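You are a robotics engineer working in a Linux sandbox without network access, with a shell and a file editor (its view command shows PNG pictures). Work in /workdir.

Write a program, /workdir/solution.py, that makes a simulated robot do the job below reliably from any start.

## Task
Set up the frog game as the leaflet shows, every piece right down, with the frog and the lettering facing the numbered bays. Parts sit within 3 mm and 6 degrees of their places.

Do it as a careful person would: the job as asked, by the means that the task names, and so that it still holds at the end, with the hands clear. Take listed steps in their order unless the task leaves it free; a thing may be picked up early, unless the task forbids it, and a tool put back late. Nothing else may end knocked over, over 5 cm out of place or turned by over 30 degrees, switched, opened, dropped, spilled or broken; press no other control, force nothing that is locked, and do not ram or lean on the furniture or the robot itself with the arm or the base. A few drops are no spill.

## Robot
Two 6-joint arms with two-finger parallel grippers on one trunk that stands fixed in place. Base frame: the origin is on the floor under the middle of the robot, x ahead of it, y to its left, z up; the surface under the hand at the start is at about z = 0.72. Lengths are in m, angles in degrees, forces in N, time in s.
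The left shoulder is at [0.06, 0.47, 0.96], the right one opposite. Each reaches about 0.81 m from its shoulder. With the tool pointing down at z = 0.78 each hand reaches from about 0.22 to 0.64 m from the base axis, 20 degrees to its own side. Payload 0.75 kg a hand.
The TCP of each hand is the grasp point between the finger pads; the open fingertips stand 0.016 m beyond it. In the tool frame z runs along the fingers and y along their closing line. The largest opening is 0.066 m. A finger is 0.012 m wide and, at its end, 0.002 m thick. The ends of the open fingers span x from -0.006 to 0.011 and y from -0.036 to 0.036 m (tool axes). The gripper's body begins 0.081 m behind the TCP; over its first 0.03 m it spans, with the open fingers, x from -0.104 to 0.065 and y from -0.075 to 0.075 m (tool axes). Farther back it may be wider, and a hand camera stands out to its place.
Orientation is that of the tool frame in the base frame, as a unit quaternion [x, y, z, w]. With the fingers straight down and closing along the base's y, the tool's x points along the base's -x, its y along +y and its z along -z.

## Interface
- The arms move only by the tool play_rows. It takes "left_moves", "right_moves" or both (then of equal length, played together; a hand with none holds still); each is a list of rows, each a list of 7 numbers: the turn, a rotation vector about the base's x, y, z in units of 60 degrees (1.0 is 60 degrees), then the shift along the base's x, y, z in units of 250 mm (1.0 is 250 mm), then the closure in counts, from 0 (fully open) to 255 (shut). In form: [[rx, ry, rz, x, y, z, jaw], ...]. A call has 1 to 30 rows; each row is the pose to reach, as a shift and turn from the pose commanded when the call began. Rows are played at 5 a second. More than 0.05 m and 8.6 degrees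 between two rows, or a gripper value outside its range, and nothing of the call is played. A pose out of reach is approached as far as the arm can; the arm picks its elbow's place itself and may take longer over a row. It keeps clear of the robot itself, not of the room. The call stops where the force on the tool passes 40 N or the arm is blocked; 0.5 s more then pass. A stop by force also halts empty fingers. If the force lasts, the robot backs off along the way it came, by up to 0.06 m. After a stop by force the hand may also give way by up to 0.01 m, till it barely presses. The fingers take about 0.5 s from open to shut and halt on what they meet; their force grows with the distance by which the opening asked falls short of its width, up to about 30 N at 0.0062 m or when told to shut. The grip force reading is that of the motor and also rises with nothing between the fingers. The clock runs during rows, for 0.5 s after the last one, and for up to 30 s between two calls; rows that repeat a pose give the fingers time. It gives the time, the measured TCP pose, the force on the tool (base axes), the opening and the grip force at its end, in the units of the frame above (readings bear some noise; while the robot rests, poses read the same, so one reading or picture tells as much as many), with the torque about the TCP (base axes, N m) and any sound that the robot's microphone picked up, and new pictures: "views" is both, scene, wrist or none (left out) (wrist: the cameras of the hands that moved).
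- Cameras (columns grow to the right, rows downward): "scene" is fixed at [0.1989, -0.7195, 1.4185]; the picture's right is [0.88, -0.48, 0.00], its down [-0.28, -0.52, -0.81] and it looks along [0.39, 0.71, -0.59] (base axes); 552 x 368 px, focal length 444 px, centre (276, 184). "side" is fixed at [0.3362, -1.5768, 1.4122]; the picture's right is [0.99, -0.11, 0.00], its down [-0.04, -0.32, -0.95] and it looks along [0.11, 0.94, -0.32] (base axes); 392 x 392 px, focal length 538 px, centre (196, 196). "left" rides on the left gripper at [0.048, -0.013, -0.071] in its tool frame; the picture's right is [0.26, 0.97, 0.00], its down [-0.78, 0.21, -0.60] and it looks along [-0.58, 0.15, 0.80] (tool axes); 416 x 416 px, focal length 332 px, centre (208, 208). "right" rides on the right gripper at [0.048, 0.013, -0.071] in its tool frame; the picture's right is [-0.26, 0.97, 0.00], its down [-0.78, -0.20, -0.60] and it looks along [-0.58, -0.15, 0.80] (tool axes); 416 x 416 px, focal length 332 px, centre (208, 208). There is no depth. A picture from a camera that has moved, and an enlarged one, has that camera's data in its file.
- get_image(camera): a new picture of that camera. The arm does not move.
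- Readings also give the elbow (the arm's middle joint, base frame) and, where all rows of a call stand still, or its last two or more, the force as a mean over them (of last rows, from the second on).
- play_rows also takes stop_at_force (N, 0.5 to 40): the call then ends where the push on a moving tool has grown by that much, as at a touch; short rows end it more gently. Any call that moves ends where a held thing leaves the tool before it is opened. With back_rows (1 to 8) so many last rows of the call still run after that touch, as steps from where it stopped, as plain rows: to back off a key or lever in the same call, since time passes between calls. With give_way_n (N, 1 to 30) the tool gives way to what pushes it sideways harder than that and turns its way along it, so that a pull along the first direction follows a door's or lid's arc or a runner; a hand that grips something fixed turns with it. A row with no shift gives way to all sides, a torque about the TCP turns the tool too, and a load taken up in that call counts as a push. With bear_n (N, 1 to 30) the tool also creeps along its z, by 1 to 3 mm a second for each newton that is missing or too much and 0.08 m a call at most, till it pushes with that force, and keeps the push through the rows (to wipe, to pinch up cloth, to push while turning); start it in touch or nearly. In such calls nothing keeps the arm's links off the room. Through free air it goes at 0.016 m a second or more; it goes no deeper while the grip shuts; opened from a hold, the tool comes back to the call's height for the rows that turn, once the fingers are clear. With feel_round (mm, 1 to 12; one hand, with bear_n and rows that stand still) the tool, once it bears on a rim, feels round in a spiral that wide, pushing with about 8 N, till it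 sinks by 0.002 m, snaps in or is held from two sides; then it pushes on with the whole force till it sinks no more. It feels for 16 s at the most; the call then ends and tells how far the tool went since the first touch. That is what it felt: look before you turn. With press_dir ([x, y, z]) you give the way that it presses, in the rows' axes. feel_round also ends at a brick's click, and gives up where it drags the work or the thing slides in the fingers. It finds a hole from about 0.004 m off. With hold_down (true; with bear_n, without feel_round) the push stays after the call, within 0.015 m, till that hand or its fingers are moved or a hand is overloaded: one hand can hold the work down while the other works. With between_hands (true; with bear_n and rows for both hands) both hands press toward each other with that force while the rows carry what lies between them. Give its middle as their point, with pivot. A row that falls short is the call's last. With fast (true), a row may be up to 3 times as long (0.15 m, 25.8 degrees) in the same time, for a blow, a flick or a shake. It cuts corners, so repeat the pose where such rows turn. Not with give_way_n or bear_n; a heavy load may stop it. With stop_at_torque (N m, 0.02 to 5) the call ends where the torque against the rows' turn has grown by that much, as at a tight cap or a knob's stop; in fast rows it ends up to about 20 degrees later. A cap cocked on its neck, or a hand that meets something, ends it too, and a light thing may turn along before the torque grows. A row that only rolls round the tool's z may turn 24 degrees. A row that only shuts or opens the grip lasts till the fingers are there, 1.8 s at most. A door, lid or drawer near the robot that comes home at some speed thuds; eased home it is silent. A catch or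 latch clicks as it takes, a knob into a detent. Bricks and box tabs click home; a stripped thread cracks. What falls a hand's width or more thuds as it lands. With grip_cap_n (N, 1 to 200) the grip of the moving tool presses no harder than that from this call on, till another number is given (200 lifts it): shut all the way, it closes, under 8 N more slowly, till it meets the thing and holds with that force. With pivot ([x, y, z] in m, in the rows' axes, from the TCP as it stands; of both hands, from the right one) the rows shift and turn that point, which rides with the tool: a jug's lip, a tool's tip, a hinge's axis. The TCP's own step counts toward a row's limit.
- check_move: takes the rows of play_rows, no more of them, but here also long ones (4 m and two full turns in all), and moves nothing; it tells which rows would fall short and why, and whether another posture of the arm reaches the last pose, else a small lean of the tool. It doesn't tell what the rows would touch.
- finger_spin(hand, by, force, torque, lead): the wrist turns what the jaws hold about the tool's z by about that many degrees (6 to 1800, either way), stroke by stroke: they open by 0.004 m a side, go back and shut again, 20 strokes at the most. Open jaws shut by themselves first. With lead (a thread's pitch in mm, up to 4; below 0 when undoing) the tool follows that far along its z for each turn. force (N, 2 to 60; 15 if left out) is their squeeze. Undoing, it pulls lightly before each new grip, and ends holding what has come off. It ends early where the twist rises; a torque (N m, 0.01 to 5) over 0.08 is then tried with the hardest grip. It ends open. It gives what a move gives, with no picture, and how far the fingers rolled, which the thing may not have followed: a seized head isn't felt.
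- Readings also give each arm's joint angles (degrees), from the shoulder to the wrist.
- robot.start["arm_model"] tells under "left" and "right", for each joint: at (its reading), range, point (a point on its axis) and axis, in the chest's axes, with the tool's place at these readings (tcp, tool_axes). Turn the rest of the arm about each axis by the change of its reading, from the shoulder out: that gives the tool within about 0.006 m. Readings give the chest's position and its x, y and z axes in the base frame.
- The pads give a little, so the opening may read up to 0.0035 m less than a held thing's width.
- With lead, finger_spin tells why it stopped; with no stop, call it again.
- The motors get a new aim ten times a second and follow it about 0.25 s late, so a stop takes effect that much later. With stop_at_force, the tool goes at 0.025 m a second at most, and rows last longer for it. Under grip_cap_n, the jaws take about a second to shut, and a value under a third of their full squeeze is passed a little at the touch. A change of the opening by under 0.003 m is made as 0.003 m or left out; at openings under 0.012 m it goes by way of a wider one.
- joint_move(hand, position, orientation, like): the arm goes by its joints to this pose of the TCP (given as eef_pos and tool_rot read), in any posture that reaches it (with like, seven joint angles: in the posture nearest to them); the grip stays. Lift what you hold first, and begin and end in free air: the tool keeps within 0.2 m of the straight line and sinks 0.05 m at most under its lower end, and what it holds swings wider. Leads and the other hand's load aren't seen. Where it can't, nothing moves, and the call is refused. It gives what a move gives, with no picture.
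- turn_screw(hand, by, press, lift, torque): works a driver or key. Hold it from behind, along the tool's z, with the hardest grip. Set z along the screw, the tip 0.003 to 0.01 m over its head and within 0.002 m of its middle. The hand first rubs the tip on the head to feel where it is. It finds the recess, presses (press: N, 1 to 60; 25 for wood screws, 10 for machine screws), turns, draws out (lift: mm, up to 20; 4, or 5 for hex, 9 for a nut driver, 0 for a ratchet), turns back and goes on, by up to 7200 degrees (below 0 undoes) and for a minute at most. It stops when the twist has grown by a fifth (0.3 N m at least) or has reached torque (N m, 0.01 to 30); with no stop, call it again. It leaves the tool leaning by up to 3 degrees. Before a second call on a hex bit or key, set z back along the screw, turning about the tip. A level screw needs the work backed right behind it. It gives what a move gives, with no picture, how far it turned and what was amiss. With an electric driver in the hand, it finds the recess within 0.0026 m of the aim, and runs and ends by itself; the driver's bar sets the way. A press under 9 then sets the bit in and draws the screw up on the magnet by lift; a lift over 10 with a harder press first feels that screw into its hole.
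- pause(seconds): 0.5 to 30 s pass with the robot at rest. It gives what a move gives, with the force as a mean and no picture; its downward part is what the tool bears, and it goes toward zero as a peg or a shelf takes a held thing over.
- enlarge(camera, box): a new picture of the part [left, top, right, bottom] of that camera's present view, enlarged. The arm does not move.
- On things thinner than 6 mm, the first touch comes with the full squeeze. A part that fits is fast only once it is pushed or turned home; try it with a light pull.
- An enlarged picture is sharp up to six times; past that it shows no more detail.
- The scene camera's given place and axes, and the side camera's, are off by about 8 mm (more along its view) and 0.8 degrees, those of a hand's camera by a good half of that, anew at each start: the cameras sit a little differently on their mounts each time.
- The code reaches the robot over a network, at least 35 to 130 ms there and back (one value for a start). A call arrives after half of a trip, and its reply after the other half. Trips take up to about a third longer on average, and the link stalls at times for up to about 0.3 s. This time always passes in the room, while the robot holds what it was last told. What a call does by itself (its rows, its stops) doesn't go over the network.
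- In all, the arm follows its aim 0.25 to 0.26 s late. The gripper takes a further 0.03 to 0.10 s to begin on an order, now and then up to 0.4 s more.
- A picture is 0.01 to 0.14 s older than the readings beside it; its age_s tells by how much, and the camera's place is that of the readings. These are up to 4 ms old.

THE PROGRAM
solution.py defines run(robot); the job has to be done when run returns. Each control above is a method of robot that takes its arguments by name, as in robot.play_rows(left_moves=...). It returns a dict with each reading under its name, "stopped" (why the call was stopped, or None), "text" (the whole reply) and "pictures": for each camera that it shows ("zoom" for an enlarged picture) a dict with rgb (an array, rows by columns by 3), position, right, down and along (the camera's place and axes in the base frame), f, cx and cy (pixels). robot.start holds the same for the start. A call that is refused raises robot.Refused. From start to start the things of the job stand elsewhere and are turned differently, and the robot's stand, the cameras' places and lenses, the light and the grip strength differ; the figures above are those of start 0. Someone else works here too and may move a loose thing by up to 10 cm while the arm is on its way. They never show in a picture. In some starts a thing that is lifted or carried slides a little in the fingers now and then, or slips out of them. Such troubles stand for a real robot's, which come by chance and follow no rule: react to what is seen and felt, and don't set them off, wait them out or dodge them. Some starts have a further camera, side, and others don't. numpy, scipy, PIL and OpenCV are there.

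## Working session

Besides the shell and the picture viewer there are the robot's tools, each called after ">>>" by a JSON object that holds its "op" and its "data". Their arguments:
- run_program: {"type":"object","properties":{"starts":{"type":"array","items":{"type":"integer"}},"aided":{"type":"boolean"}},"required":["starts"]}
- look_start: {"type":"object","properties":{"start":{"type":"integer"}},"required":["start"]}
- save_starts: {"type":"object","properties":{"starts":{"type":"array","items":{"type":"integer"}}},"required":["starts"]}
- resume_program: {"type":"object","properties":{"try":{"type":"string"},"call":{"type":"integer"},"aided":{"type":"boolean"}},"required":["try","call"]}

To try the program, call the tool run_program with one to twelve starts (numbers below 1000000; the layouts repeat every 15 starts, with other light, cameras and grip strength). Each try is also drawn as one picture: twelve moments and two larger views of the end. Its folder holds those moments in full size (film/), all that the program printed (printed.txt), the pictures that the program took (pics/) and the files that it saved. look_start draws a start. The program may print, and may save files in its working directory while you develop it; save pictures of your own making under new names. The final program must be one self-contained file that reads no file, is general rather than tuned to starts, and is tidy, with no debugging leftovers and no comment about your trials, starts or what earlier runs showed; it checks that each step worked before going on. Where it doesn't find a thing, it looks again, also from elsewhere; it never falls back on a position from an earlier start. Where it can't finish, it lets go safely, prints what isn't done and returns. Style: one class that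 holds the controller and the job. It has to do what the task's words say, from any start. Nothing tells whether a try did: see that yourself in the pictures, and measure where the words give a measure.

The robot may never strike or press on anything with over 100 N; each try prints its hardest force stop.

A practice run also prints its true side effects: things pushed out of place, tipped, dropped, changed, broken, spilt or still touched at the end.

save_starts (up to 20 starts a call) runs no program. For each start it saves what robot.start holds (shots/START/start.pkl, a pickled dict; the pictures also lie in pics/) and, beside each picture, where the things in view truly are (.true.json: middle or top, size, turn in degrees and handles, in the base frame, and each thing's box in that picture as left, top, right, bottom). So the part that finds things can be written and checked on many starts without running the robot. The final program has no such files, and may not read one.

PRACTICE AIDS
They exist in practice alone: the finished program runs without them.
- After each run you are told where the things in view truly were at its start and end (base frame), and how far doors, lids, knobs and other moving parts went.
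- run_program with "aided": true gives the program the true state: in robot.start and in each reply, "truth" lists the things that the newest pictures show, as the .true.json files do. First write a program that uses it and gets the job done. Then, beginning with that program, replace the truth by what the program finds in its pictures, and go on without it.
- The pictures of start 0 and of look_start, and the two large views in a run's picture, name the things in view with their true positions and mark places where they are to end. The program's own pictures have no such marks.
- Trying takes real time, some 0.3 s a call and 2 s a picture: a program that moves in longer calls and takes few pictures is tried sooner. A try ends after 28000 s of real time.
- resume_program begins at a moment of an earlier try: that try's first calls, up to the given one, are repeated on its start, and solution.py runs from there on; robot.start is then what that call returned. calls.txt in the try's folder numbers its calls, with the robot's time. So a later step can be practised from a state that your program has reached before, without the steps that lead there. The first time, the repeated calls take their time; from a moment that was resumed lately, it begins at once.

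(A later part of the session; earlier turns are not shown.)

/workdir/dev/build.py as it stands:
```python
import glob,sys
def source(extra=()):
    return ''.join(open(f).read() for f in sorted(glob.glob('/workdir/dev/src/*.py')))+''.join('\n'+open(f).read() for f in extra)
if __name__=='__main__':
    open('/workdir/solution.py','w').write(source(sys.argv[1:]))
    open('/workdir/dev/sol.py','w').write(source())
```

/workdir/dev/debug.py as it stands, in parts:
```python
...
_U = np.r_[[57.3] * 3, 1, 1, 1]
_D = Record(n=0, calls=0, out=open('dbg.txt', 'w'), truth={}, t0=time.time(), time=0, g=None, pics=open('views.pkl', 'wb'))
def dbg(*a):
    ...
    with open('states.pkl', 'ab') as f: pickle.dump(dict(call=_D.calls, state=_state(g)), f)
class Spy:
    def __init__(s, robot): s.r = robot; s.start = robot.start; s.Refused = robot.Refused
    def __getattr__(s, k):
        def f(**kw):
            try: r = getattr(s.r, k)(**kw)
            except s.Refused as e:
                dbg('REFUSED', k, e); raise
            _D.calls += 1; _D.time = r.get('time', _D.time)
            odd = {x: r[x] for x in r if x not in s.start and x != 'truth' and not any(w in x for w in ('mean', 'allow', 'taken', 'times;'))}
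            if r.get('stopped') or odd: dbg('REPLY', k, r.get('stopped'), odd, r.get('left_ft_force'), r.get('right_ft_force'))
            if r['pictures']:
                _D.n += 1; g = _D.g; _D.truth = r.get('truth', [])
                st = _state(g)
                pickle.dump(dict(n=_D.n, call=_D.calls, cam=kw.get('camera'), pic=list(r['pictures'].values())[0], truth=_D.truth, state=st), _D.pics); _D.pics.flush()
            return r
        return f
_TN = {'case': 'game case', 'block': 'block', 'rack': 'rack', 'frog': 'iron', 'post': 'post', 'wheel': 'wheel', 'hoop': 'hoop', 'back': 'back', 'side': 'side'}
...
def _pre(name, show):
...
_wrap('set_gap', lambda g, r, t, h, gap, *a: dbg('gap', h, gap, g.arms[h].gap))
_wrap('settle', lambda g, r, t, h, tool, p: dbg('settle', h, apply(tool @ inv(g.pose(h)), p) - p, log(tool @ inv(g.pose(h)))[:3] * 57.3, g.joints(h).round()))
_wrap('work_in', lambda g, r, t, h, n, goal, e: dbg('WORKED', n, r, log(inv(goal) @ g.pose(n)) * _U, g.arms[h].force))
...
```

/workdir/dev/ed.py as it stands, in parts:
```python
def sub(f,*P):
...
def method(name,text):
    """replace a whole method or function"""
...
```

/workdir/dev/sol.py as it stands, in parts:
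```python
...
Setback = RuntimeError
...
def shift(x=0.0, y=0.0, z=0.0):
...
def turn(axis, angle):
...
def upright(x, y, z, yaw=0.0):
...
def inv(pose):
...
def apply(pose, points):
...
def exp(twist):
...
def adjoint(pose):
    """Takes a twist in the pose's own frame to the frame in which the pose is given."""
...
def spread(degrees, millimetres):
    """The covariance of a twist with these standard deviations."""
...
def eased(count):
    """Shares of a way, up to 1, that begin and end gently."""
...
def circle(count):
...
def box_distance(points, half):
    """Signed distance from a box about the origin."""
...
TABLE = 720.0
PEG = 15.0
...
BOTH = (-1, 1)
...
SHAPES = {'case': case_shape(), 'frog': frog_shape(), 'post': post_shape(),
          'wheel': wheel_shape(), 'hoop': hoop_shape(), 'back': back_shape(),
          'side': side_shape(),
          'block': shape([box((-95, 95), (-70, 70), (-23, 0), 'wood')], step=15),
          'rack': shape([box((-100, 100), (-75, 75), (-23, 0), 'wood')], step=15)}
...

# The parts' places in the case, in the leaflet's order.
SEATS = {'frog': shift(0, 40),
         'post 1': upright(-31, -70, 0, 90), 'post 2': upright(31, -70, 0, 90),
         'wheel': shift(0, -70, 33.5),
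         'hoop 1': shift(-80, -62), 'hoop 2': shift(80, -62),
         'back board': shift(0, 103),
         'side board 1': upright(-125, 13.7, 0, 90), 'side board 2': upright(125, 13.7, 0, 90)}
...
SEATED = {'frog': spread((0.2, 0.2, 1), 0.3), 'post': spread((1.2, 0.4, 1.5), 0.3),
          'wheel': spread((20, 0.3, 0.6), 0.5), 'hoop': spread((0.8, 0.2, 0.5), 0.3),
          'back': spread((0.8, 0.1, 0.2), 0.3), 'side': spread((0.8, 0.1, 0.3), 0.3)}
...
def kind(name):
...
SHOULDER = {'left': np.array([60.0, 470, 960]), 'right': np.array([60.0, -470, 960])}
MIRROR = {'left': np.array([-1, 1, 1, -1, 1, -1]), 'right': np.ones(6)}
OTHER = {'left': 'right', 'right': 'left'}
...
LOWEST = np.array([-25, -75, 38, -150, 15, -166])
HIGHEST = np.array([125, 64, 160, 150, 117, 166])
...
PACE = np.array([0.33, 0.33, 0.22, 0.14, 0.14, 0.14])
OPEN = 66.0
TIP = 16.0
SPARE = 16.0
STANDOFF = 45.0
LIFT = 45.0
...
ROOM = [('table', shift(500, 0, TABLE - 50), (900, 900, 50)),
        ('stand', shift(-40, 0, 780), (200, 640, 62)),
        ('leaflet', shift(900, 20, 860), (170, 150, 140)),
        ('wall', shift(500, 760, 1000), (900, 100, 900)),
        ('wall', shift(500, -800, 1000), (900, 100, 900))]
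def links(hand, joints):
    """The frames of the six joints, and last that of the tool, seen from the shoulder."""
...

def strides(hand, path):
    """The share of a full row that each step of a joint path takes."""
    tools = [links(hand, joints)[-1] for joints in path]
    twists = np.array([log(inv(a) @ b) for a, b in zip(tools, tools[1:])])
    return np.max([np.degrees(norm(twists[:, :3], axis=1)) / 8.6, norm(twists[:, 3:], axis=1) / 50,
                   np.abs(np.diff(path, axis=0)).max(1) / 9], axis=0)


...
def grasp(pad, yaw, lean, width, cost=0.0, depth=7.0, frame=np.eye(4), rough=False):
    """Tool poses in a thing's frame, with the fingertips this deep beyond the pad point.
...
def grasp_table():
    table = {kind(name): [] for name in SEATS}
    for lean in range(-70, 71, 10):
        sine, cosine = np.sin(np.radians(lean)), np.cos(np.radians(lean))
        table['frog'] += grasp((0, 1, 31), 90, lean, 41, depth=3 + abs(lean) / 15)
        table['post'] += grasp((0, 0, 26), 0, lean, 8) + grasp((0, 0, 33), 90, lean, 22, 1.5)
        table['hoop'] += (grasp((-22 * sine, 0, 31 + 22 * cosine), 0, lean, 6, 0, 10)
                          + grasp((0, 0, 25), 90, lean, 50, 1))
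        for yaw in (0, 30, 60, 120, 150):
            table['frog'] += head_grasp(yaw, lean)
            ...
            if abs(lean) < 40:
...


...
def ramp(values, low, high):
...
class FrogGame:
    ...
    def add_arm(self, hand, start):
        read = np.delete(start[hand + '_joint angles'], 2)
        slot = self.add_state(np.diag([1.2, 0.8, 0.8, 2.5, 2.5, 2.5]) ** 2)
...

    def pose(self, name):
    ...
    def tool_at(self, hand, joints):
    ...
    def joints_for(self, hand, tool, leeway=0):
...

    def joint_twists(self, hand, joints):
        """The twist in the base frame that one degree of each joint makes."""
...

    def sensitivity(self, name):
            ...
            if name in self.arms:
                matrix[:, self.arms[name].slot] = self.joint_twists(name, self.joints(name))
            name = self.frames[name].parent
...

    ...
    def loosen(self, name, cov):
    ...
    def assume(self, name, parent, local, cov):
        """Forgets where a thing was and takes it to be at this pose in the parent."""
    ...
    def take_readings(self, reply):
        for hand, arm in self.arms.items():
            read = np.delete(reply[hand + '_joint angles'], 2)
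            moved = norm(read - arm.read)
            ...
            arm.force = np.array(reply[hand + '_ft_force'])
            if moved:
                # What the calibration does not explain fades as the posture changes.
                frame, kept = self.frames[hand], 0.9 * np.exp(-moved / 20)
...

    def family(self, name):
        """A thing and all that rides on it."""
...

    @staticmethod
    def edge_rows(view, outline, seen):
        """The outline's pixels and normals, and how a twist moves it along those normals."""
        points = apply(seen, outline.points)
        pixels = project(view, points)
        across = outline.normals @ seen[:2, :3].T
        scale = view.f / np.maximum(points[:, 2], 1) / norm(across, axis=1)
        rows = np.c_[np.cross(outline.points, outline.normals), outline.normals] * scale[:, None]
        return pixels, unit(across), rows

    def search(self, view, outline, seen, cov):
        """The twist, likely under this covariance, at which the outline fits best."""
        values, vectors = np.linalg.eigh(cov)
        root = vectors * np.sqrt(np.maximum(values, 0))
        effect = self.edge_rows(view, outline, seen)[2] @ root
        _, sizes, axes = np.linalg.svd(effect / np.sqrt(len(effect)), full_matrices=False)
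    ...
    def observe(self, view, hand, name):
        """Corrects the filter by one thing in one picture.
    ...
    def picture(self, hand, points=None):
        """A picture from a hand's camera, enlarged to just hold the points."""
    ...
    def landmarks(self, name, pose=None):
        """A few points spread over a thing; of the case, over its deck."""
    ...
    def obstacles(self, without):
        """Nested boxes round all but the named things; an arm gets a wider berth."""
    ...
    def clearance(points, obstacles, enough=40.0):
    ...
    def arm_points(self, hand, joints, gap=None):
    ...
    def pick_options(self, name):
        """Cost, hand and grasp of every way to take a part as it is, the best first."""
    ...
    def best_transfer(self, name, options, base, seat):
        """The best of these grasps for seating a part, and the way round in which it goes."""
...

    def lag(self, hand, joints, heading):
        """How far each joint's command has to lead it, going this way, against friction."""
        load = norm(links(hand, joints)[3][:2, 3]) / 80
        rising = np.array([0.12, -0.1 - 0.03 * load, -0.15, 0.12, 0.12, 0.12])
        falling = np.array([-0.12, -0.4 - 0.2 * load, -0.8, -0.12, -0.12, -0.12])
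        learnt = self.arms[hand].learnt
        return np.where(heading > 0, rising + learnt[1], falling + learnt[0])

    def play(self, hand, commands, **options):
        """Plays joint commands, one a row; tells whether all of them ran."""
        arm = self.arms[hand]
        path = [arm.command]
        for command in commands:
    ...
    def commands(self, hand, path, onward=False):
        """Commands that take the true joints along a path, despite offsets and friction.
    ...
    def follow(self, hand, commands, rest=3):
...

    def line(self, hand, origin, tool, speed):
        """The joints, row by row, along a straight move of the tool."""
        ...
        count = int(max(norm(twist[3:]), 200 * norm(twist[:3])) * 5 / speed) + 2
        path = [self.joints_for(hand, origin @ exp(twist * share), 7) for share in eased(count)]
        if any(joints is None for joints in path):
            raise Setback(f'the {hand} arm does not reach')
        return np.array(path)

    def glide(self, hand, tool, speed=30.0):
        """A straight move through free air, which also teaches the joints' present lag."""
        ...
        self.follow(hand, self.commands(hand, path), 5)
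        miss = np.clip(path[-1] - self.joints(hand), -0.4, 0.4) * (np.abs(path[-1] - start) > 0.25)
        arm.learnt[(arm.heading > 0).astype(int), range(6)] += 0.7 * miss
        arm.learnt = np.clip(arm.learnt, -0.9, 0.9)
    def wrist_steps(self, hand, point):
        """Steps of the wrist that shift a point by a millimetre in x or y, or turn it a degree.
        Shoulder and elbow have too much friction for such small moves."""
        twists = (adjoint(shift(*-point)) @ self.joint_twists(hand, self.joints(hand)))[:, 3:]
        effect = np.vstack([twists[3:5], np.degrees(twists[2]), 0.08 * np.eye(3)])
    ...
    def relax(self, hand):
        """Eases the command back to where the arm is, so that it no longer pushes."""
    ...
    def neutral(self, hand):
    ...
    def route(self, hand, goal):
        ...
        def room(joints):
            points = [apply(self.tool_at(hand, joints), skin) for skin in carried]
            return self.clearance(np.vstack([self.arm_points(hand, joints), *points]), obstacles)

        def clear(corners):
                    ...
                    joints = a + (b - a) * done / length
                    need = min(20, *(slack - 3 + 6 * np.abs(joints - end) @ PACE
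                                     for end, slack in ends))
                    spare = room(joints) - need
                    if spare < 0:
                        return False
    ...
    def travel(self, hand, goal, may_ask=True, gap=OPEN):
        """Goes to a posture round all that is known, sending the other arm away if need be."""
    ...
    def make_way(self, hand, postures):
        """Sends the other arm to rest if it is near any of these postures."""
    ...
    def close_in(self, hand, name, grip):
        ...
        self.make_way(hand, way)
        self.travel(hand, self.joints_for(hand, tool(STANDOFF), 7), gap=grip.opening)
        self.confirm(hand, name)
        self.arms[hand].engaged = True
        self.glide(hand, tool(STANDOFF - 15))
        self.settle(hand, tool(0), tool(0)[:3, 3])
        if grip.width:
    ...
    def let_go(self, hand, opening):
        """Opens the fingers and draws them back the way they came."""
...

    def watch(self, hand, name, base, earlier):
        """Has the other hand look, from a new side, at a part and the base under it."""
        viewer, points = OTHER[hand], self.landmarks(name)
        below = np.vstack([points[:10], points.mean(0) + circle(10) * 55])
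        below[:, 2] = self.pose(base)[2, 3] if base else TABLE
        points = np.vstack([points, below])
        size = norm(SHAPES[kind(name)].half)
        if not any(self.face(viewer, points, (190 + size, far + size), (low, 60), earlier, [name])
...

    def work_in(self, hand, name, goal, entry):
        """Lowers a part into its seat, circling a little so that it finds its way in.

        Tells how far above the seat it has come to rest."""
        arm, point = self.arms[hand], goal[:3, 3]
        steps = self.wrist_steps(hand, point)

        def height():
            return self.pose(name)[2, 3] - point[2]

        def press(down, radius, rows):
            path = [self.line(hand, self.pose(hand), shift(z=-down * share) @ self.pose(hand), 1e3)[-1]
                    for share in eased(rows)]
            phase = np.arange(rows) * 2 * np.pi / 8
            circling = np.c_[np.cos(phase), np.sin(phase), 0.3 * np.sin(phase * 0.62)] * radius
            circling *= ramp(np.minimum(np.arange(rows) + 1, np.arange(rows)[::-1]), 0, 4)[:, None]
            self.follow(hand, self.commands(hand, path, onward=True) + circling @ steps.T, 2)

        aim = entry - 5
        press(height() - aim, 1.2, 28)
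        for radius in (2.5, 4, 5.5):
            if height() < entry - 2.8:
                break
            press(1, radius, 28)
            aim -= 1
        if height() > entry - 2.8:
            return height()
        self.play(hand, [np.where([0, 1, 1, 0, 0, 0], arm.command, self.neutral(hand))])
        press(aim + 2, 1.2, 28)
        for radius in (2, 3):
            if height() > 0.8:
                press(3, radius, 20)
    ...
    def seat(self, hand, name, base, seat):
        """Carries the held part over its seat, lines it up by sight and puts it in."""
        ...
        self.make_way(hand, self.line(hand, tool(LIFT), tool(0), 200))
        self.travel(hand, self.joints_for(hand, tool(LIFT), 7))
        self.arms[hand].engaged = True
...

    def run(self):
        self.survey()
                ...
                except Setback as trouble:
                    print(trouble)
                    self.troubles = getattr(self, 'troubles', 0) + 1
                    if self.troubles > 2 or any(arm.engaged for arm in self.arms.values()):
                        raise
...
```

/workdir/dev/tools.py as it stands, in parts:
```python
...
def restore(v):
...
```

```bash
cd /workdir && python3 - <<'EOF'
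import sys;sys.path.insert(0,'dev')
from ed import *
sub('20','''def strides(hand, path):''','''def joint_twists(hand, joints, base):
    """The twist that one degree of each joint makes, with the shoulder at this pose."""
    twists = [adjoint(base @ frame)[:, axis] for frame, axis in zip(links(hand, joints), (2, 1, 1, 2, 1, 2))]
    return np.transpose(twists) * np.radians(MIRROR[hand])


def read_joints(hand, reply):
    """The joint readings, refined by the tool's position, which is rounded more finely."""
    joints = np.delete(reply[hand + '_joint angles'], 2)
    tool = links(hand, joints)[-1][:3, 3]
    rest = np.array(reply[hand + '_eef_pos']) * 1000 - SHOULDER[hand] - tool
    return joints + np.linalg.pinv(joint_twists(hand, joints, shift(*-tool))[3:]) @ rest


def strides(hand, path):''')
method('joint_twists','')
sub('30',"self.joint_twists(name, self.joints(name))","joint_twists(name, self.joints(name), self.pose(name + ' base'))",
"np.delete(start[hand + '_joint angles'], 2)","read_joints(hand, start)","np.delete(reply[hand + '_joint angles'], 2)","read_joints(hand, reply)",
"            if moved:\n","            if moved > 0.2:\n")
sub('60',"(adjoint(shift(*-point)) @ self.joint_twists(hand, self.joints(hand)))[:, 3:]","joint_twists(hand, self.joints(hand), shift(*-point) @ self.pose(hand + ' base'))[:, 3:]")
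EOF
cat > dev/x2.py <<'EOF'
RESUME=('013_start20',36)
def swoop(g,hand,tool,up,speed,least,rest):
    arm=g.arms[hand];top=shift(z=up)@tool
    rise=g.line(hand,g.pose(hand),top,30);fall=g.line(hand,top,tool,speed)
    way=fall[-1]-rise[-1]
    wig=-np.where(way>0,1,-1)*np.maximum(least-np.abs(way),0)
    path=[*(rise+np.outer(eased(len(rise)),wig)),rise[-1]+wig,rise[-1]+wig/2,rise[-1],*fall]
    g.follow(hand,g.commands(hand,path),rest)
    miss=fall[-1]-g.joints(hand)
    arm.learnt[(arm.heading>0).astype(int),range(6)]+=0.9*miss
    return (g.pose(hand)-tool)[:3,3].round(1),miss.round(2)
def experiment(g):
    h='right';a=g.arms[h]
    for T in (upright(450,-150,900,30)@turn('y',180),upright(520,-20,900,70)@turn('y',150),upright(330,-120,900,-40)@turn('y',150)@turn('z',70)):
      for least,speed in ((np.array([.5,.5,.6,1,1.4,1]),15),(np.zeros(6),15),(np.array([.5,.5,.6,1,1.4,1]),30)):
        g.travel(h,g.joints_for(h,shift(15,-15,20)@T));a.learnt*=0
        o=[swoop(g,h,shift(*d)@T,10,speed,least,2) for d in ((0,0,0),(0,0,0),(0,0,0),(1,-1,0),(1,-1,-4))]
        dbg(least[0],speed,*[x[0] for x in o],o[-1][1],a.command-a.read)
EOF
python3 dev/build.py dev/debug.py dev/x2.py
```

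```text
(no output)
```

>>> {"op": "resume_program", "data": {"try": "013_start20", "call": 36}}

```text
start 20: the program ran to its end; ended at 104 s after 1 calls; force stops 0; side effects: none; picture: runs/017_start20/film.png
truly, at the start (base frame, m): frog game case middle [0.373, -0.011, 0.751], turned 14.0 degrees; back board middle [0.678, 0.289, 0.795], turned -73.0 degrees; side board middle [0.625, 0.273, 0.778], turned -73.0 degrees; side board middle [0.572, 0.258, 0.778], turned -73.0 degrees; brass hoop middle [0.432, -0.296, 0.763], turned -127.0 degrees; mill post middle [0.51, -0.325, 0.758], turned -127.0 degrees; brass hoop middle [0.377, -0.367, 0.763], turned -127.0 degrees; mill post middle [0.48, -0.364, 0.758], turned -127.0 degrees; mill wheel middle [0.677, -0.196, 0.735], turned -158.0 degrees; iron frog middle [0.65, -0.399, 0.765], turned -64.0 degrees; fittings block middle [0.44, -0.359, 0.731], turned -127.0 degrees
truly, at the end (base frame, m): frog game case middle [0.373, -0.011, 0.751], turned 14.0 degrees; back board middle [0.678, 0.289, 0.795], turned -73.0 degrees; side board middle [0.625, 0.273, 0.778], turned -73.0 degrees; side board middle [0.572, 0.258, 0.778], turned -73.0 degrees; brass hoop middle [0.432, -0.296, 0.763], turned -127.0 degrees; mill post middle [0.51, -0.325, 0.758], turned -127.0 degrees; brass hoop middle [0.377, -0.367, 0.763], turned -127.0 degrees; mill post middle [0.48, -0.364, 0.758], turned -127.0 degrees; mill wheel middle [0.677, -0.196, 0.735], turned -158.0 degrees; iron frog middle [0.65, -0.399, 0.765], turned -64.0 degrees; fittings block middle [0.44, -0.359, 0.731], turned -127.0 degrees
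", line 1260, in follow
    if not self.play(hand, [*commands, *[commands[-1]] * rest]):
           ~~~~~~~~~^^^^^^^^^^^^^^^^^^^^^^^^^^^^^^^^^^^^^^^^^^^
  File "solution.py", line 1224, in play
    reply = self.take_readings(self.robot.play_rows(**{hand + '_moves': rows}, **options))
  File "solution.py", line 692, in take_readings
    read = read_joints(hand, reply)
  File "solution.py", line 397, in read_joints
    return joints + np.linalg.pinv(joint_twists(hand, joints, shift(*-tool))[3:]) @ rest
                                   ^^^^^^^^^^^^
NameError: name 'joint_twists' is not defined

calls 37 pics 0 cpu 1
```

```bash
cd /workdir && head -12 runs/017_start20/dbg.txt | sed -E 's/ +/ /g' | cut -c1-250
```

```text
[37 104s] Traceback (most recent call last):
 File "solution.py", line 1709, in run
 try: (experiment(g) if 'experiment' in globals() else g.run())
 ~~~~~~~~~~^^^
 File "solution.py", line 1744, in experiment
 g.travel(h,g.joints_for(h,shift(15,-15,20)@T));a.learnt*=0
 ~~~~~~~~^^^^^^^^^^^^^^^^^^^^^^^^^^^^^^^^^^^^^^
 File "solution.py", line 1379, in travel
 self.follow(hand, self.commands(hand, path))
 ~~~~~~~~~~~^^^^^^^^^^^^^^^^^^^^^^^^^^^^^^^^^
 File "solution.py", line 1260, in follow
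 if not self.play(hand, [*commands, *[commands[-1]] * rest]):
```

```bash
cd /workdir && python3 - <<'EOF'
import sys;sys.path.insert(0,'dev')
from ed import *
method('joint_twists','')
sub('20','''def read_joints(hand, reply):''','''def joint_twists(hand, joints, base):
    """The twist that one degree of each joint makes, with the shoulder at this pose."""
    twists = [adjoint(base @ frame)[:, axis] for frame, axis in zip(links(hand, joints), (2, 1, 1, 2, 1, 2))]
    return np.transpose(twists) * np.radians(MIRROR[hand])


def read_joints(hand, reply):''')
EOF
python3 dev/build.py dev/debug.py dev/x2.py; grep -c "def joint_twists" solution.py; python3 -c "import pyflakes" 
```

```text
1Traceback (most recent call last):
  File "<string>", line 1, in <module>
    import pyflakes
ModuleNotFoundError: No module named 'pyflakes'
```

>>> {"op": "resume_program", "data": {"try": "013_start20", "call": 36}}

```text
start 20: the program ran to its end; ended at 209 s after 36 calls; force stops 0; side effects: none; picture: runs/018_start20/film.png
truly, at the start (base frame, m): frog game case middle [0.373, -0.011, 0.751], turned 14.0 degrees; back board middle [0.678, 0.289, 0.795], turned -73.0 degrees; side board middle [0.625, 0.273, 0.778], turned -73.0 degrees; side board middle [0.572, 0.258, 0.778], turned -73.0 degrees; brass hoop middle [0.432, -0.296, 0.763], turned -127.0 degrees; mill post middle [0.51, -0.325, 0.758], turned -127.0 degrees; brass hoop middle [0.377, -0.367, 0.763], turned -127.0 degrees; mill post middle [0.48, -0.364, 0.758], turned -127.0 degrees; mill wheel middle [0.677, -0.196, 0.735], turned -158.0 degrees; iron frog middle [0.65, -0.399, 0.765], turned -64.0 degrees; fittings block middle [0.44, -0.359, 0.731], turned -127.0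 degrees
truly, at the end (base frame, m): frog game case middle [0.373, -0.011, 0.751], turned 14.0 degrees; back board middle [0.678, 0.289, 0.795], turned -73.0 degrees; side board middle [0.625, 0.273, 0.778], turned -73.0 degrees; side board middle [0.572, 0.258, 0.778], turned -73.0 degrees; brass hoop middle [0.432, -0.296, 0.763], turned -127.0 degrees; mill post middle [0.51, -0.325, 0.758], turned -127.0 degrees; brass hoop middle [0.377, -0.367, 0.763], turned -127.0 degrees; mill post middle [0.48, -0.364, 0.758], turned -127.0 degrees; mill wheel middle [0.677, -0.196, 0.735], turned -158.0 degrees; iron frog middle [0.65, -0.399, 0.765], turned -64.0 degrees; board rack middle [0.625, 0.273, 0.731], turned -73.0 degrees; leaflet middle [0.886, 0.022, 0.853], turned -90.0 degrees; fittings block middle [0.44, -0.359, 0.731], turned -127.0 degrees
r) < 35 for joints in postures):
                          ~~~~~~~~~~~~~~~^^^^^^^^^^^^^^
  File "solution.py", line 1050, in arm_points
    parts = self.arm_parts(hand, joints, self.arms[hand].gap if gap is None else gap)
  File "solution.py", line 716, in arm_parts
    frames = [self.pose(hand + ' base') @ frame for frame in links(hand, joints)]
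                                                             ~~~~~^^^^^^^^^^^^^^
  File "solution.py", line 383, in links
    a = joints * MIRROR[hand]
        ~~~~~~~^~~~~~~~~~~~~~
TypeError: unsupported operand type(s) for *: 'NoneType' and 'float'

calls 72 pics 0 cpu 1
```

```bash
cd /workdir && head -9 runs/018_start20/dbg.txt | sed -E 's/ +/ /g' | cut -c1-250
```

```text
[42 120s] 0.5 15 [ 0.6 -0.5 1. ] [ 0.1 -0.3 -0.8] [-1.1 -0.5 -2.3] [0.5 0.8 1.8] [ 0.4 -0.9 0.1] [ 0.13 -0.18 0.33 -0.05 -0.48 0.13] [ 0.03 -0.47 0.1 -0.09 -0.51 0.22]
[48 138s] 0.0 15 [ 0.2 0.1 -0.2] [-0.9 1.1 1.1] [ 0.2 -1.2 -1.1] [0. 0.6 1.2] [ 1.4 -0.5 0.1] [ 0.21 0.03 -0.04 -0.16 0.26 0.43] [ 0.09 -0.33 0.12 -0.09 -0.23 0.32]
[54 154s] 0.5 30 [ 1.4 -0.6 0.2] [-0.9 0.3 -0.5] [0.5 0.4 0.5] [-0.7 -1.4 -2.8] [0.3 0.6 3.1] [-0.05 0.02 0.58 0.05 -0.62 -0.27] [-0.07 -0.31 0.03 0.01 -0.34 0. ]
[60 174s] 0.5 15 [-0.6 -0.7 -2.7] [-0.2 -0.5 -1.6] [ 0.5 0.2 -1.7] [-0.9 0.2 1.5] [ 0.3 -0.3 -0.3] [-0.04 0.16 -0.39 0.2 0.46 -0.17] [-0.18 -0.48 -0.53 0.43 0.07 -0.12]
[66 192s] 0.0 15 [-1. 0.1 -0.9] [-0.4 -0.4 -2.9] [ 1.4 -1.7 -1.2] [0.2 1.4 2.9] [ 0.1 -0.1 0.7] [-0.03 0.04 0.09 0.2 -0.08 -0.27] [-0.08 -0.7 0.56 0.63 -0.85 -0.49]
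[72 209s] 0.5 30 [-0.7 -0.4 -3. ] [ 1.4 -1.2 0.5] [-0.2 0.4 -0.2] [-0.9 -0.1 0.3] [-0.8 0.8 0.4] [-0.08 0.27 -0.53 -0.21 0.53 0.33] [-0.13 -0.23 -0.62 -0.07 0.07 0.2 ]
[72 209s] Traceback (most recent call last):
 File "solution.py", line 1708, in run
 try: (experiment(g) if 'experiment' in globals() else g.run())
```

```bash
cd /workdir && SC=0.9 COLS=4 python3 dev/view.py 013_start20 45:case,hoop_1 46:case,hoop_1 47:case,hoop_1 48:case,hoop_1 19:case,frog 26:case,post_1 40:case,wheel 41:case,wheel
```

```text
45 case True
45 hoop 1 True
46 case True
46 hoop 1 True
47 case True
47 hoop 1 True
48 case True
48 hoop 1 True
19 case True
19 frog True
26 case True
26 post 1 True
40 case True
40 wheel True
41 case True
41 wheel True
```

View /workdir/tmp/a.png

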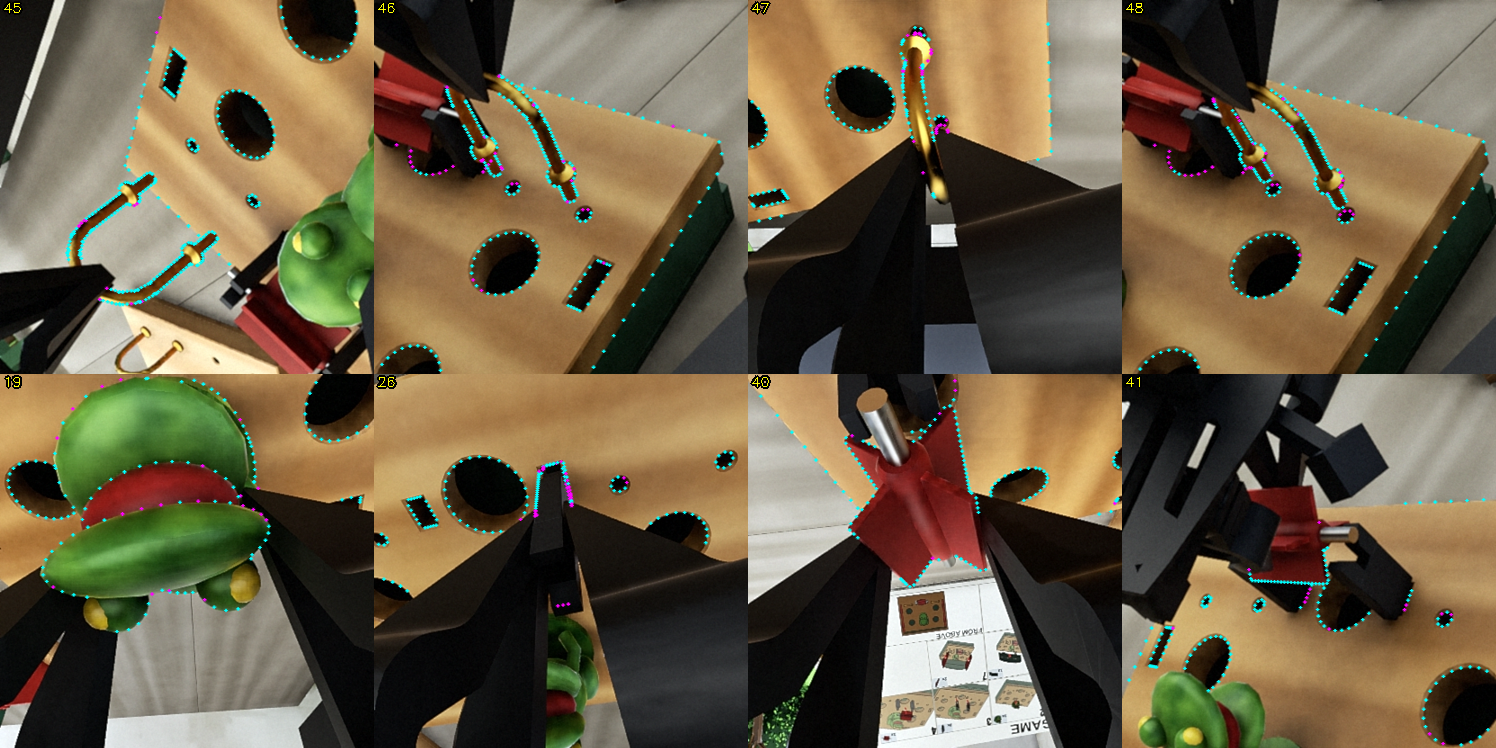

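```bash
cd /workdir && cat >> dev/tools.py <<'EOF'
def state(run,call):
    f=open(f'runs/{run}/states.pkl','rb')
    while True:
        v=pickle.load(f)
        if v['call']==call:return restore(v)
def nearest(g,pts,without):
    R={n:g.clearance(pts,g.obstacles([m for m in [*g.things,*g.arms,*[r[0] for r in ROOM]] if m!=n]),60) for n in [*g.things,*g.arms,*[r[0] for r in ROOM]] if n not in without}
    return {n:round(float(v),1) for n,v in sorted(R.items(),key=lambda x:x[1])[:3]}
EOF
cat > tmp/t.py <<'EOF'
import sys;sys.path.insert(0,'dev')
from tools import *
g=state('013_start20',244);n='hoop 2';h='right'
d=g.best_transfer(n,g.pick_options(n),'case',SEATS[n]);goal=g.joints_for(h,shift(z=LIFT)@g.pose('case')@d.seat@inv(g.frames[n].local));s=g.joints(h);print(s,goal,g.family(h))
for q in (s,goal):
  for a in (0,2,8,16,40):
    j=np.clip(q+[0,-a,a/3,0,a*2/3,0],LOWEST,HIGHEST);print(a,nearest(g,g.arm_points(h,j),[h,n]),nearest(g,apply(g.tool_at(h,j)@g.frames[n].local,SHAPES['hoop'].skin),[h,n]))
EOF
python3 tmp/t.py
```

```text
[ 21.42  12.87 116.25  -5.48  58.63 -27.77] [  48.34   43.36   57.02   -6.17   71.48 -143.34] ['right', 'hoop 2']
0 {'case': 60.0, 'block': 60.0, 'rack': 60.0} {'block': 36.1, 'table': 59.1, 'case': 60.0}
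2 {'case': 60.0, 'block': 60.0, 'rack': 60.0} {'block': 45.9, 'case': 60.0, 'rack': 60.0}
8 {'case': 60.0, 'block': 60.0, 'rack': 60.0} {'case': 60.0, 'block': 60.0, 'rack': 60.0}
16 {'case': 60.0, 'block': 60.0, 'rack': 60.0} {'case': 60.0, 'block': 60.0, 'rack': 60.0}
40 {'case': 60.0, 'block': 60.0, 'rack': 60.0} {'case': 60.0, 'block': 60.0, 'rack': 60.0}
0 {'post 2': 53.4, 'wheel': 56.3, 'case': 60.0} {'wheel': 14.2, 'post 2': 16.5, 'case': 30.0}
2 {'case': 60.0, 'block': 60.0, 'rack': 60.0} {'wheel': 13.2, 'post 2': 15.6, 'case': 45.5}
8 {'case': 60.0, 'block': 60.0, 'rack': 60.0} {'wheel': 43.7, 'post 2': 46.2, 'case': 60.0}
16 {'case': 60.0, 'block': 60.0, 'rack': 60.0} {'case': 60.0, 'block': 60.0, 'rack': 60.0}
40 {'case': 60.0, 'block': 60.0, 'rack': 60.0} {'case': 60.0, 'block': 60.0, 'rack': 60.0}
```

```bash
cd /workdir && python3 - <<'EOF'
import sys;sys.path.insert(0,'dev')
from ed import *
sub('50','''    @staticmethod
    def clearance(''','''    @staticmethod
    def gaps(points, obstacles, enough):
        """How far each point is from the obstacles, up to a distance that is enough."""
        least = np.full(len(points), float(enough))
        low, high = points.min(0), points.max(0)
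        for pose, half, inner, berth in obstacles:
            extent = np.abs(pose[:3, :3]) @ half + enough + berth
            if (pose[:3, 3] - extent > high).any() or (pose[:3, 3] + extent < low).any():
                continue
            near = np.flatnonzero((np.abs(apply(inv(pose), points)) < half + enough + berth).all(1))
            for back, size in (inner or [(inv(pose), half)]) if len(near) else ():
                least[near] = np.minimum(least[near], box_distance(apply(back, points[near]), size) - berth)
        return least

    def clearance(''')
method('clearance','''
    def clearance(self, points, obstacles, enough=40):
        return self.gaps(points, obstacles, enough).min()
''')
sub('60','''            return self.clearance(np.vstack([self.arm_points(hand, joints), *points]), obstacles)
''','''            return self.gaps(np.vstack([self.arm_points(hand, joints), *points]), obstacles, 40)
''','''                    need = min(20, *(slack - 3 + 6 * np.abs(joints - end) @ PACE
                                     for end, slack in ends))
                    spare = room(joints) - need
''','''                    need = np.min([np.minimum(0.8 * gaps, gaps - 2) + 20 * ramp(np.abs(joints - end) @ PACE, 1, 6)
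                                   for end, gaps in ends], axis=0)
                    spare = (room(joints) - np.minimum(need, 20)).min()
''','range(6)] += 0.7 * miss','range(6)] += 0.35 * miss','-0.4, 0.4) *','-0.6, 0.6) *')
method('settle','''
    def settle(self, hand, tool):
        """Glides to a pose, and again if the joints stuck on the way."""
        for _ in range(3):
            self.glide(hand, tool, 20)
            if norm((tool - self.pose(hand))[:3, 3] * [1, 1, 0.7]) < 1.7:
                break
''')
method('lag','''
    def lag(self, hand, joints, heading):
        """How far each joint's command has to lead it, going this way, against friction and weight."""
        frames = links(hand, joints)
        stretch = norm(frames[3][:2, 3]) / 80
        rising = np.array([0.12, -0.1 - 0.05 * stretch, -0.15, 0.2, 0.2, 0.2])
        falling = np.array([-0.12, -0.4 - 0.24 * stretch, -0.8, -0.2, -0.3, -0.2])
        weight = sum(WEIGHT.get(kind(name), 0) for name in self.family(hand)[1:])
        sag = weight * joint_twists(hand, joints, shift(*-frames[-1][:3, 3]))[5] * SOFTNESS
        learnt = self.arms[hand].learnt
        return sag + np.where(heading > 0, rising + learnt[1], falling + learnt[0])
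''')
sub('20','STANDOFF = 45.0','STANDOFF = 60.0','OPEN = 66.0','''# Degrees that a joint gives to one newton, for each millimetre that a degree of it moves the tool.
SOFTNESS = np.array([0.03, 0.014, 0.018, 0.05, 0.08, 0.05])
OPEN = 66.0''',"# The parts' places","WEIGHT = {'frog': 3.5, 'back': 1.5, 'side': 0.6}\n\n# The parts' places",
'''        table['hoop'] += (grasp((-22 * sine, 0, 31 + 22 * cosine), 0, lean, 6, 0, 10)
                          + grasp((0, 0, 25), 90, lean, 50, 1))
''','''        table['hoop'] += grasp((0, 0, 25), 90, lean, 50, 1, 10)
        for side in BOTH if abs(lean) <= 60 else ():
            # The pads lie along the bow, so that it cannot roll between them.
            bow = np.radians(np.clip(20 + side * lean, 5, 90))
            table['hoop'] += grasp((21 * side * np.cos(bow), 0, 31 + 21 * np.sin(bow)), 0, lean, 6,
                                   2 * (side * lean < -25), 13)
''','''        sine, cosine = np.sin(np.radians(lean)), np.cos(np.radians(lean))
''','')
sub('70','self.settle(hand, tool(0), tool(0)[:3, 3])','self.settle(hand, tool(0))','self.glide(hand, tool(STANDOFF - 15))','self.glide(hand, tool(STANDOFF - 20))')
method('work_in','''
    def work_in(self, hand, name, goal, entry):
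        """Lowers a part into its seat, circling a little so that it finds its way in."""
        arm, point = self.arms[hand], goal[:3, 3]
        steps, tool = self.wrist_steps(hand, point), goal @ inv(self.frames[name].local)

        def height():
            return self.pose(name)[2, 3] - point[2]

        def press(top, bottom, radius, rows):
            path = [self.reach(hand, shift(z=top + (bottom - top) * share) @ tool) for share in eased(rows)]
            commands = self.commands(hand, path)
            commands[:, 3:] = (path + self.neutral(hand) - self.joints(hand))[:, 3:]
            phase = np.arange(rows) * 2 * np.pi / 7
            circling = np.c_[np.cos(phase), np.sin(phase), 0.4 * np.sin(phase * 0.62)] * radius
            circling *= ramp(np.minimum(np.arange(rows) + 1, np.arange(rows)[::-1]), 0, 4)[:, None]
            self.follow(hand, commands + circling @ steps.T, 2)

        aim = entry - 5
        press(height(), aim, 1.5, 24)
        for radius in (3, 4.5):
            if height() > entry - 3:
                press(aim, aim - 1, radius, 28)
                aim -= 1
        if height() > entry - 3:
            return
        press(aim, -1.5, 1.5, 24)
        for depth in (1.5, 4.5):
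            if height() > 0.8:
                press(-depth, -depth - 3, 2.5, 18)
''')
sub('60','''    def line(self, hand, origin, tool, speed):''','''    def reach(self, hand, tool):
        joints = self.joints_for(hand, tool, 7)
        if joints is None:
            raise Setback(f'the {hand} arm does not reach')
        return joints

    def line(self, hand, origin, tool, speed):''','''        path = [self.joints_for(hand, origin @ exp(twist * share), 7) for share in eased(count)]
        if any(joints is None for joints in path):
            raise Setback(f'the {hand} arm does not reach')
        return np.array(path)
''','''        return np.array([self.reach(hand, origin @ exp(twist * share)) for share in eased(count)])
''')
sub('70','self.joints_for(hand, tool(STANDOFF), 7)','self.reach(hand, tool(STANDOFF))','self.joints_for(hand, tool(LIFT), 7)','self.reach(hand, tool(LIFT))',
'        arm, point = self.arms[hand], goal[:3, 3]\n','        point = goal[:3, 3]\n')
method('seat','''
    def glance(self, hand, name, base):
        """Looks at a held part and the base under it with both cameras, from where they are."""
        self.loosen(name, self.slack(name) / 100)
        seen = []
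        for viewer in (OTHER[hand], hand):
            view = self.picture(viewer, self.surroundings(name, base))
            self.observe(view, viewer, base)
            seen.append(self.observe(view, viewer, name))
        if False in seen and True not in seen:
            raise Setback(f'the {name} does not sit in the fingers as it did')

    def seat(self, hand, name, base, seat):
        """Carries the held part over its seat, lines it up by sight and puts it in."""
        def tool(lift):
            # A side board comes down a little way off the back board.
            away = shift(x=-0.5 * (lift - entry - 4) * (kind(name) == 'side'))
            return shift(z=lift) @ self.pose(base) @ seat @ away @ inv(self.frames[name].local)

        entry, earlier = 12 if name == 'wheel' else PEG, []
        self.make_way(hand, self.line(hand, tool(LIFT), tool(0), 200))
        self.travel(hand, self.reach(hand, tool(LIFT)))
        self.arms[hand].engaged = True
        self.loosen(name, self.slack(name) / 50)
        for lift in (entry + 16, entry + 10):
            if self.watch(hand, name, base, earlier) is False:
                raise Setback(f'the {name} does not sit in the fingers as it did')
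            self.glide(hand, tool(lift))
        self.glance(hand, name, base)
        self.settle(hand, tool(entry + 4))
        self.work_in(hand, name, self.pose(base) @ seat, entry)
        self.loosen(base, spread((0, 0, 0.2), (0.5, 0.5, 0)))
        self.glance(hand, name, base)
        miss = (self.pose(name) - self.pose(base) @ seat)[:3, 3]
        if norm(miss[:2]) > 3.5 or miss[2] > entry / 3:
            raise Setback(f'the {name} did not go in')
        self.assume(name, base, seat, SEATED[kind(name)] + spread(0.5, (0.3, 0.3, 1.5)))
        self.let_go(hand, self.arms[hand].grip.opening)
        self.watch(hand, name, base, [])
''')
sub('70','''        viewer, points = OTHER[hand], self.landmarks(name)
        below = np.vstack([points[:10], points.mean(0) + circle(10) * 55])
        below[:, 2] = self.pose(base)[2, 3] if base else TABLE
        points = np.vstack([points, below])
''','''        viewer, points = OTHER[hand], self.surroundings(name, base)
''','''    def watch(self''','''    def surroundings(self, name, base):
        """Points on a part, and round it on the base below."""
        points = self.landmarks(name)
        below = np.vstack([points[:10], points.mean(0) + circle(10) * 55])
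        below[:, 2] = self.pose(base)[2, 3] if base else TABLE
        return np.vstack([points, below])

    def watch(self''')
sub('80','''                    print(trouble)
''','''                    print(trouble)
                    self.back_off()
''','self.troubles > 2 or any(arm.engaged for arm in self.arms.values())','self.troubles > 3','''    def run(self):''','''    def back_off(self):
        """Gets the hands clear of whatever they were at, keeping what they hold."""
        for hand, arm in self.arms.items():
            if arm.grip and arm.gap < arm.grip.width / 4:
                raise ValueError('DROPPED')
            if arm.engaged and arm.grip:
                arm.engaged = False
                self.relax(hand)
                self.glide(hand, shift(z=LIFT - PEG) @ self.pose(hand), 15)
            elif arm.engaged:
                self.let_go(hand, min(OPEN, arm.gap + SPARE))

    def run(self):''')
s=open('dev/debug.py').read()
s=s.replace("lambda g, r, t, h, tool, p: dbg('settle', h, apply(tool @ inv(g.pose(h)), p) - p,","lambda g, r, t, h, tool: dbg('settle', h, (g.pose(h) - tool)[:3, 3],")
s+='''_pre('back_off', lambda g: dbg('SETBACK', repr(__import__('sys').exc_info()[1]), [round(a.gap, 1) for a in g.arms.values()]))
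'''
s=s.replace("_D.truth = r.get('truth', [])","_D.truth = r.get('truth', []); _moved(g)")
s=s.replace("class Spy:",'''def _moved(g):
    for t in _D.truth:
        n = [k for k in ('case', 'block', 'rack', 'frog', 'wheel') if _TN[k] in t['name']]
        if n:
            c = np.array(t['centre']) * 1000; o = _D.at.get(n[0], c); _D.at[n[0]] = c
            if norm(c - o) > 4 and g.frames[n[0]].parent is None: dbg('TRUEMOVE', n[0], o, c, t['yaw'], t['tilt'])
class Spy:''').replace("n=0, calls=0,","n=0, at={}, calls=0,")
open('dev/debug.py','w').write(s)
EOF
sed -i 's/^def run(robot):\n    FrogGame/&/' dev/debug.py; python3 dev/build.py dev/debug.py; python3 dev/ksim.py 5 1 3 11 12
```

```text
5 r:frog(1) r:post 1(0) r:post 2(0) r:wheel(1) r:hoop 1(0) r:hoop 2(1) l:back(6) l:side 1(0) [l pull case 387,146,34] l:side 2(1) [l push case 391,37,24] [l push case 383,-10,21] {'case': 10} 4
1 r:frog(0) r:post 1(1) r:post 2(4) r:wheel(1) r:hoop 1(0) [r pull case 350,-52,63] r:hoop 2(1) [l pull rack 532,342,-71] l:back(0) [r pull case 360,60,54] l:side 1(0) l:side 2(0) [l push case 353,12,56] [l push case 433,-59,44] [l push case 460,-67,47] [r push case 479,-30,52] [l push rack 651,334,-76] [l push rack 666,298,-79] {'case': 14, 'rack': 4} 13
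3 r:frog(7r) stand281,-22 l:frog(1) r:post 1(3) r:post 2(6) r:wheel(4) stand306,-63 r:wheel(1) r:hoop 1(0) [l pull case 350,-14,12] r:hoop 2(0) l:back(0) l:side 1(0) l:side 2(1) [r push case 381,57,8] [l push case 424,7,13] [r push case 540,36,12] {'case': 13} 12
11 r:frog(7r) stand268,78 l:frog(1) r:post 1(2) r:post 2(0) r:wheel(0) r:hoop 1(3) r:hoop 2(0) [r pull case 343,112,-113] l:back(0) l:side 1(0) l:side 2(0) [l push case 353,24,-110] [r push case 389,77,-104] [l push case 487,34,-99] {'case': 17} 11
12 [l pull case 322,28,-89] r:frog(0) r:post 1(1) r:post 2(1) r:wheel(0) r:hoop 1(1) r:hoop 2(0) l:back(0) l:side 1(0) [r pull case 312,120,-97] l:side 2(0) [l push case 341,48,-94] [r push case 358,72,-95] [l push case 365,54,-94] {'case': 15} 14
```

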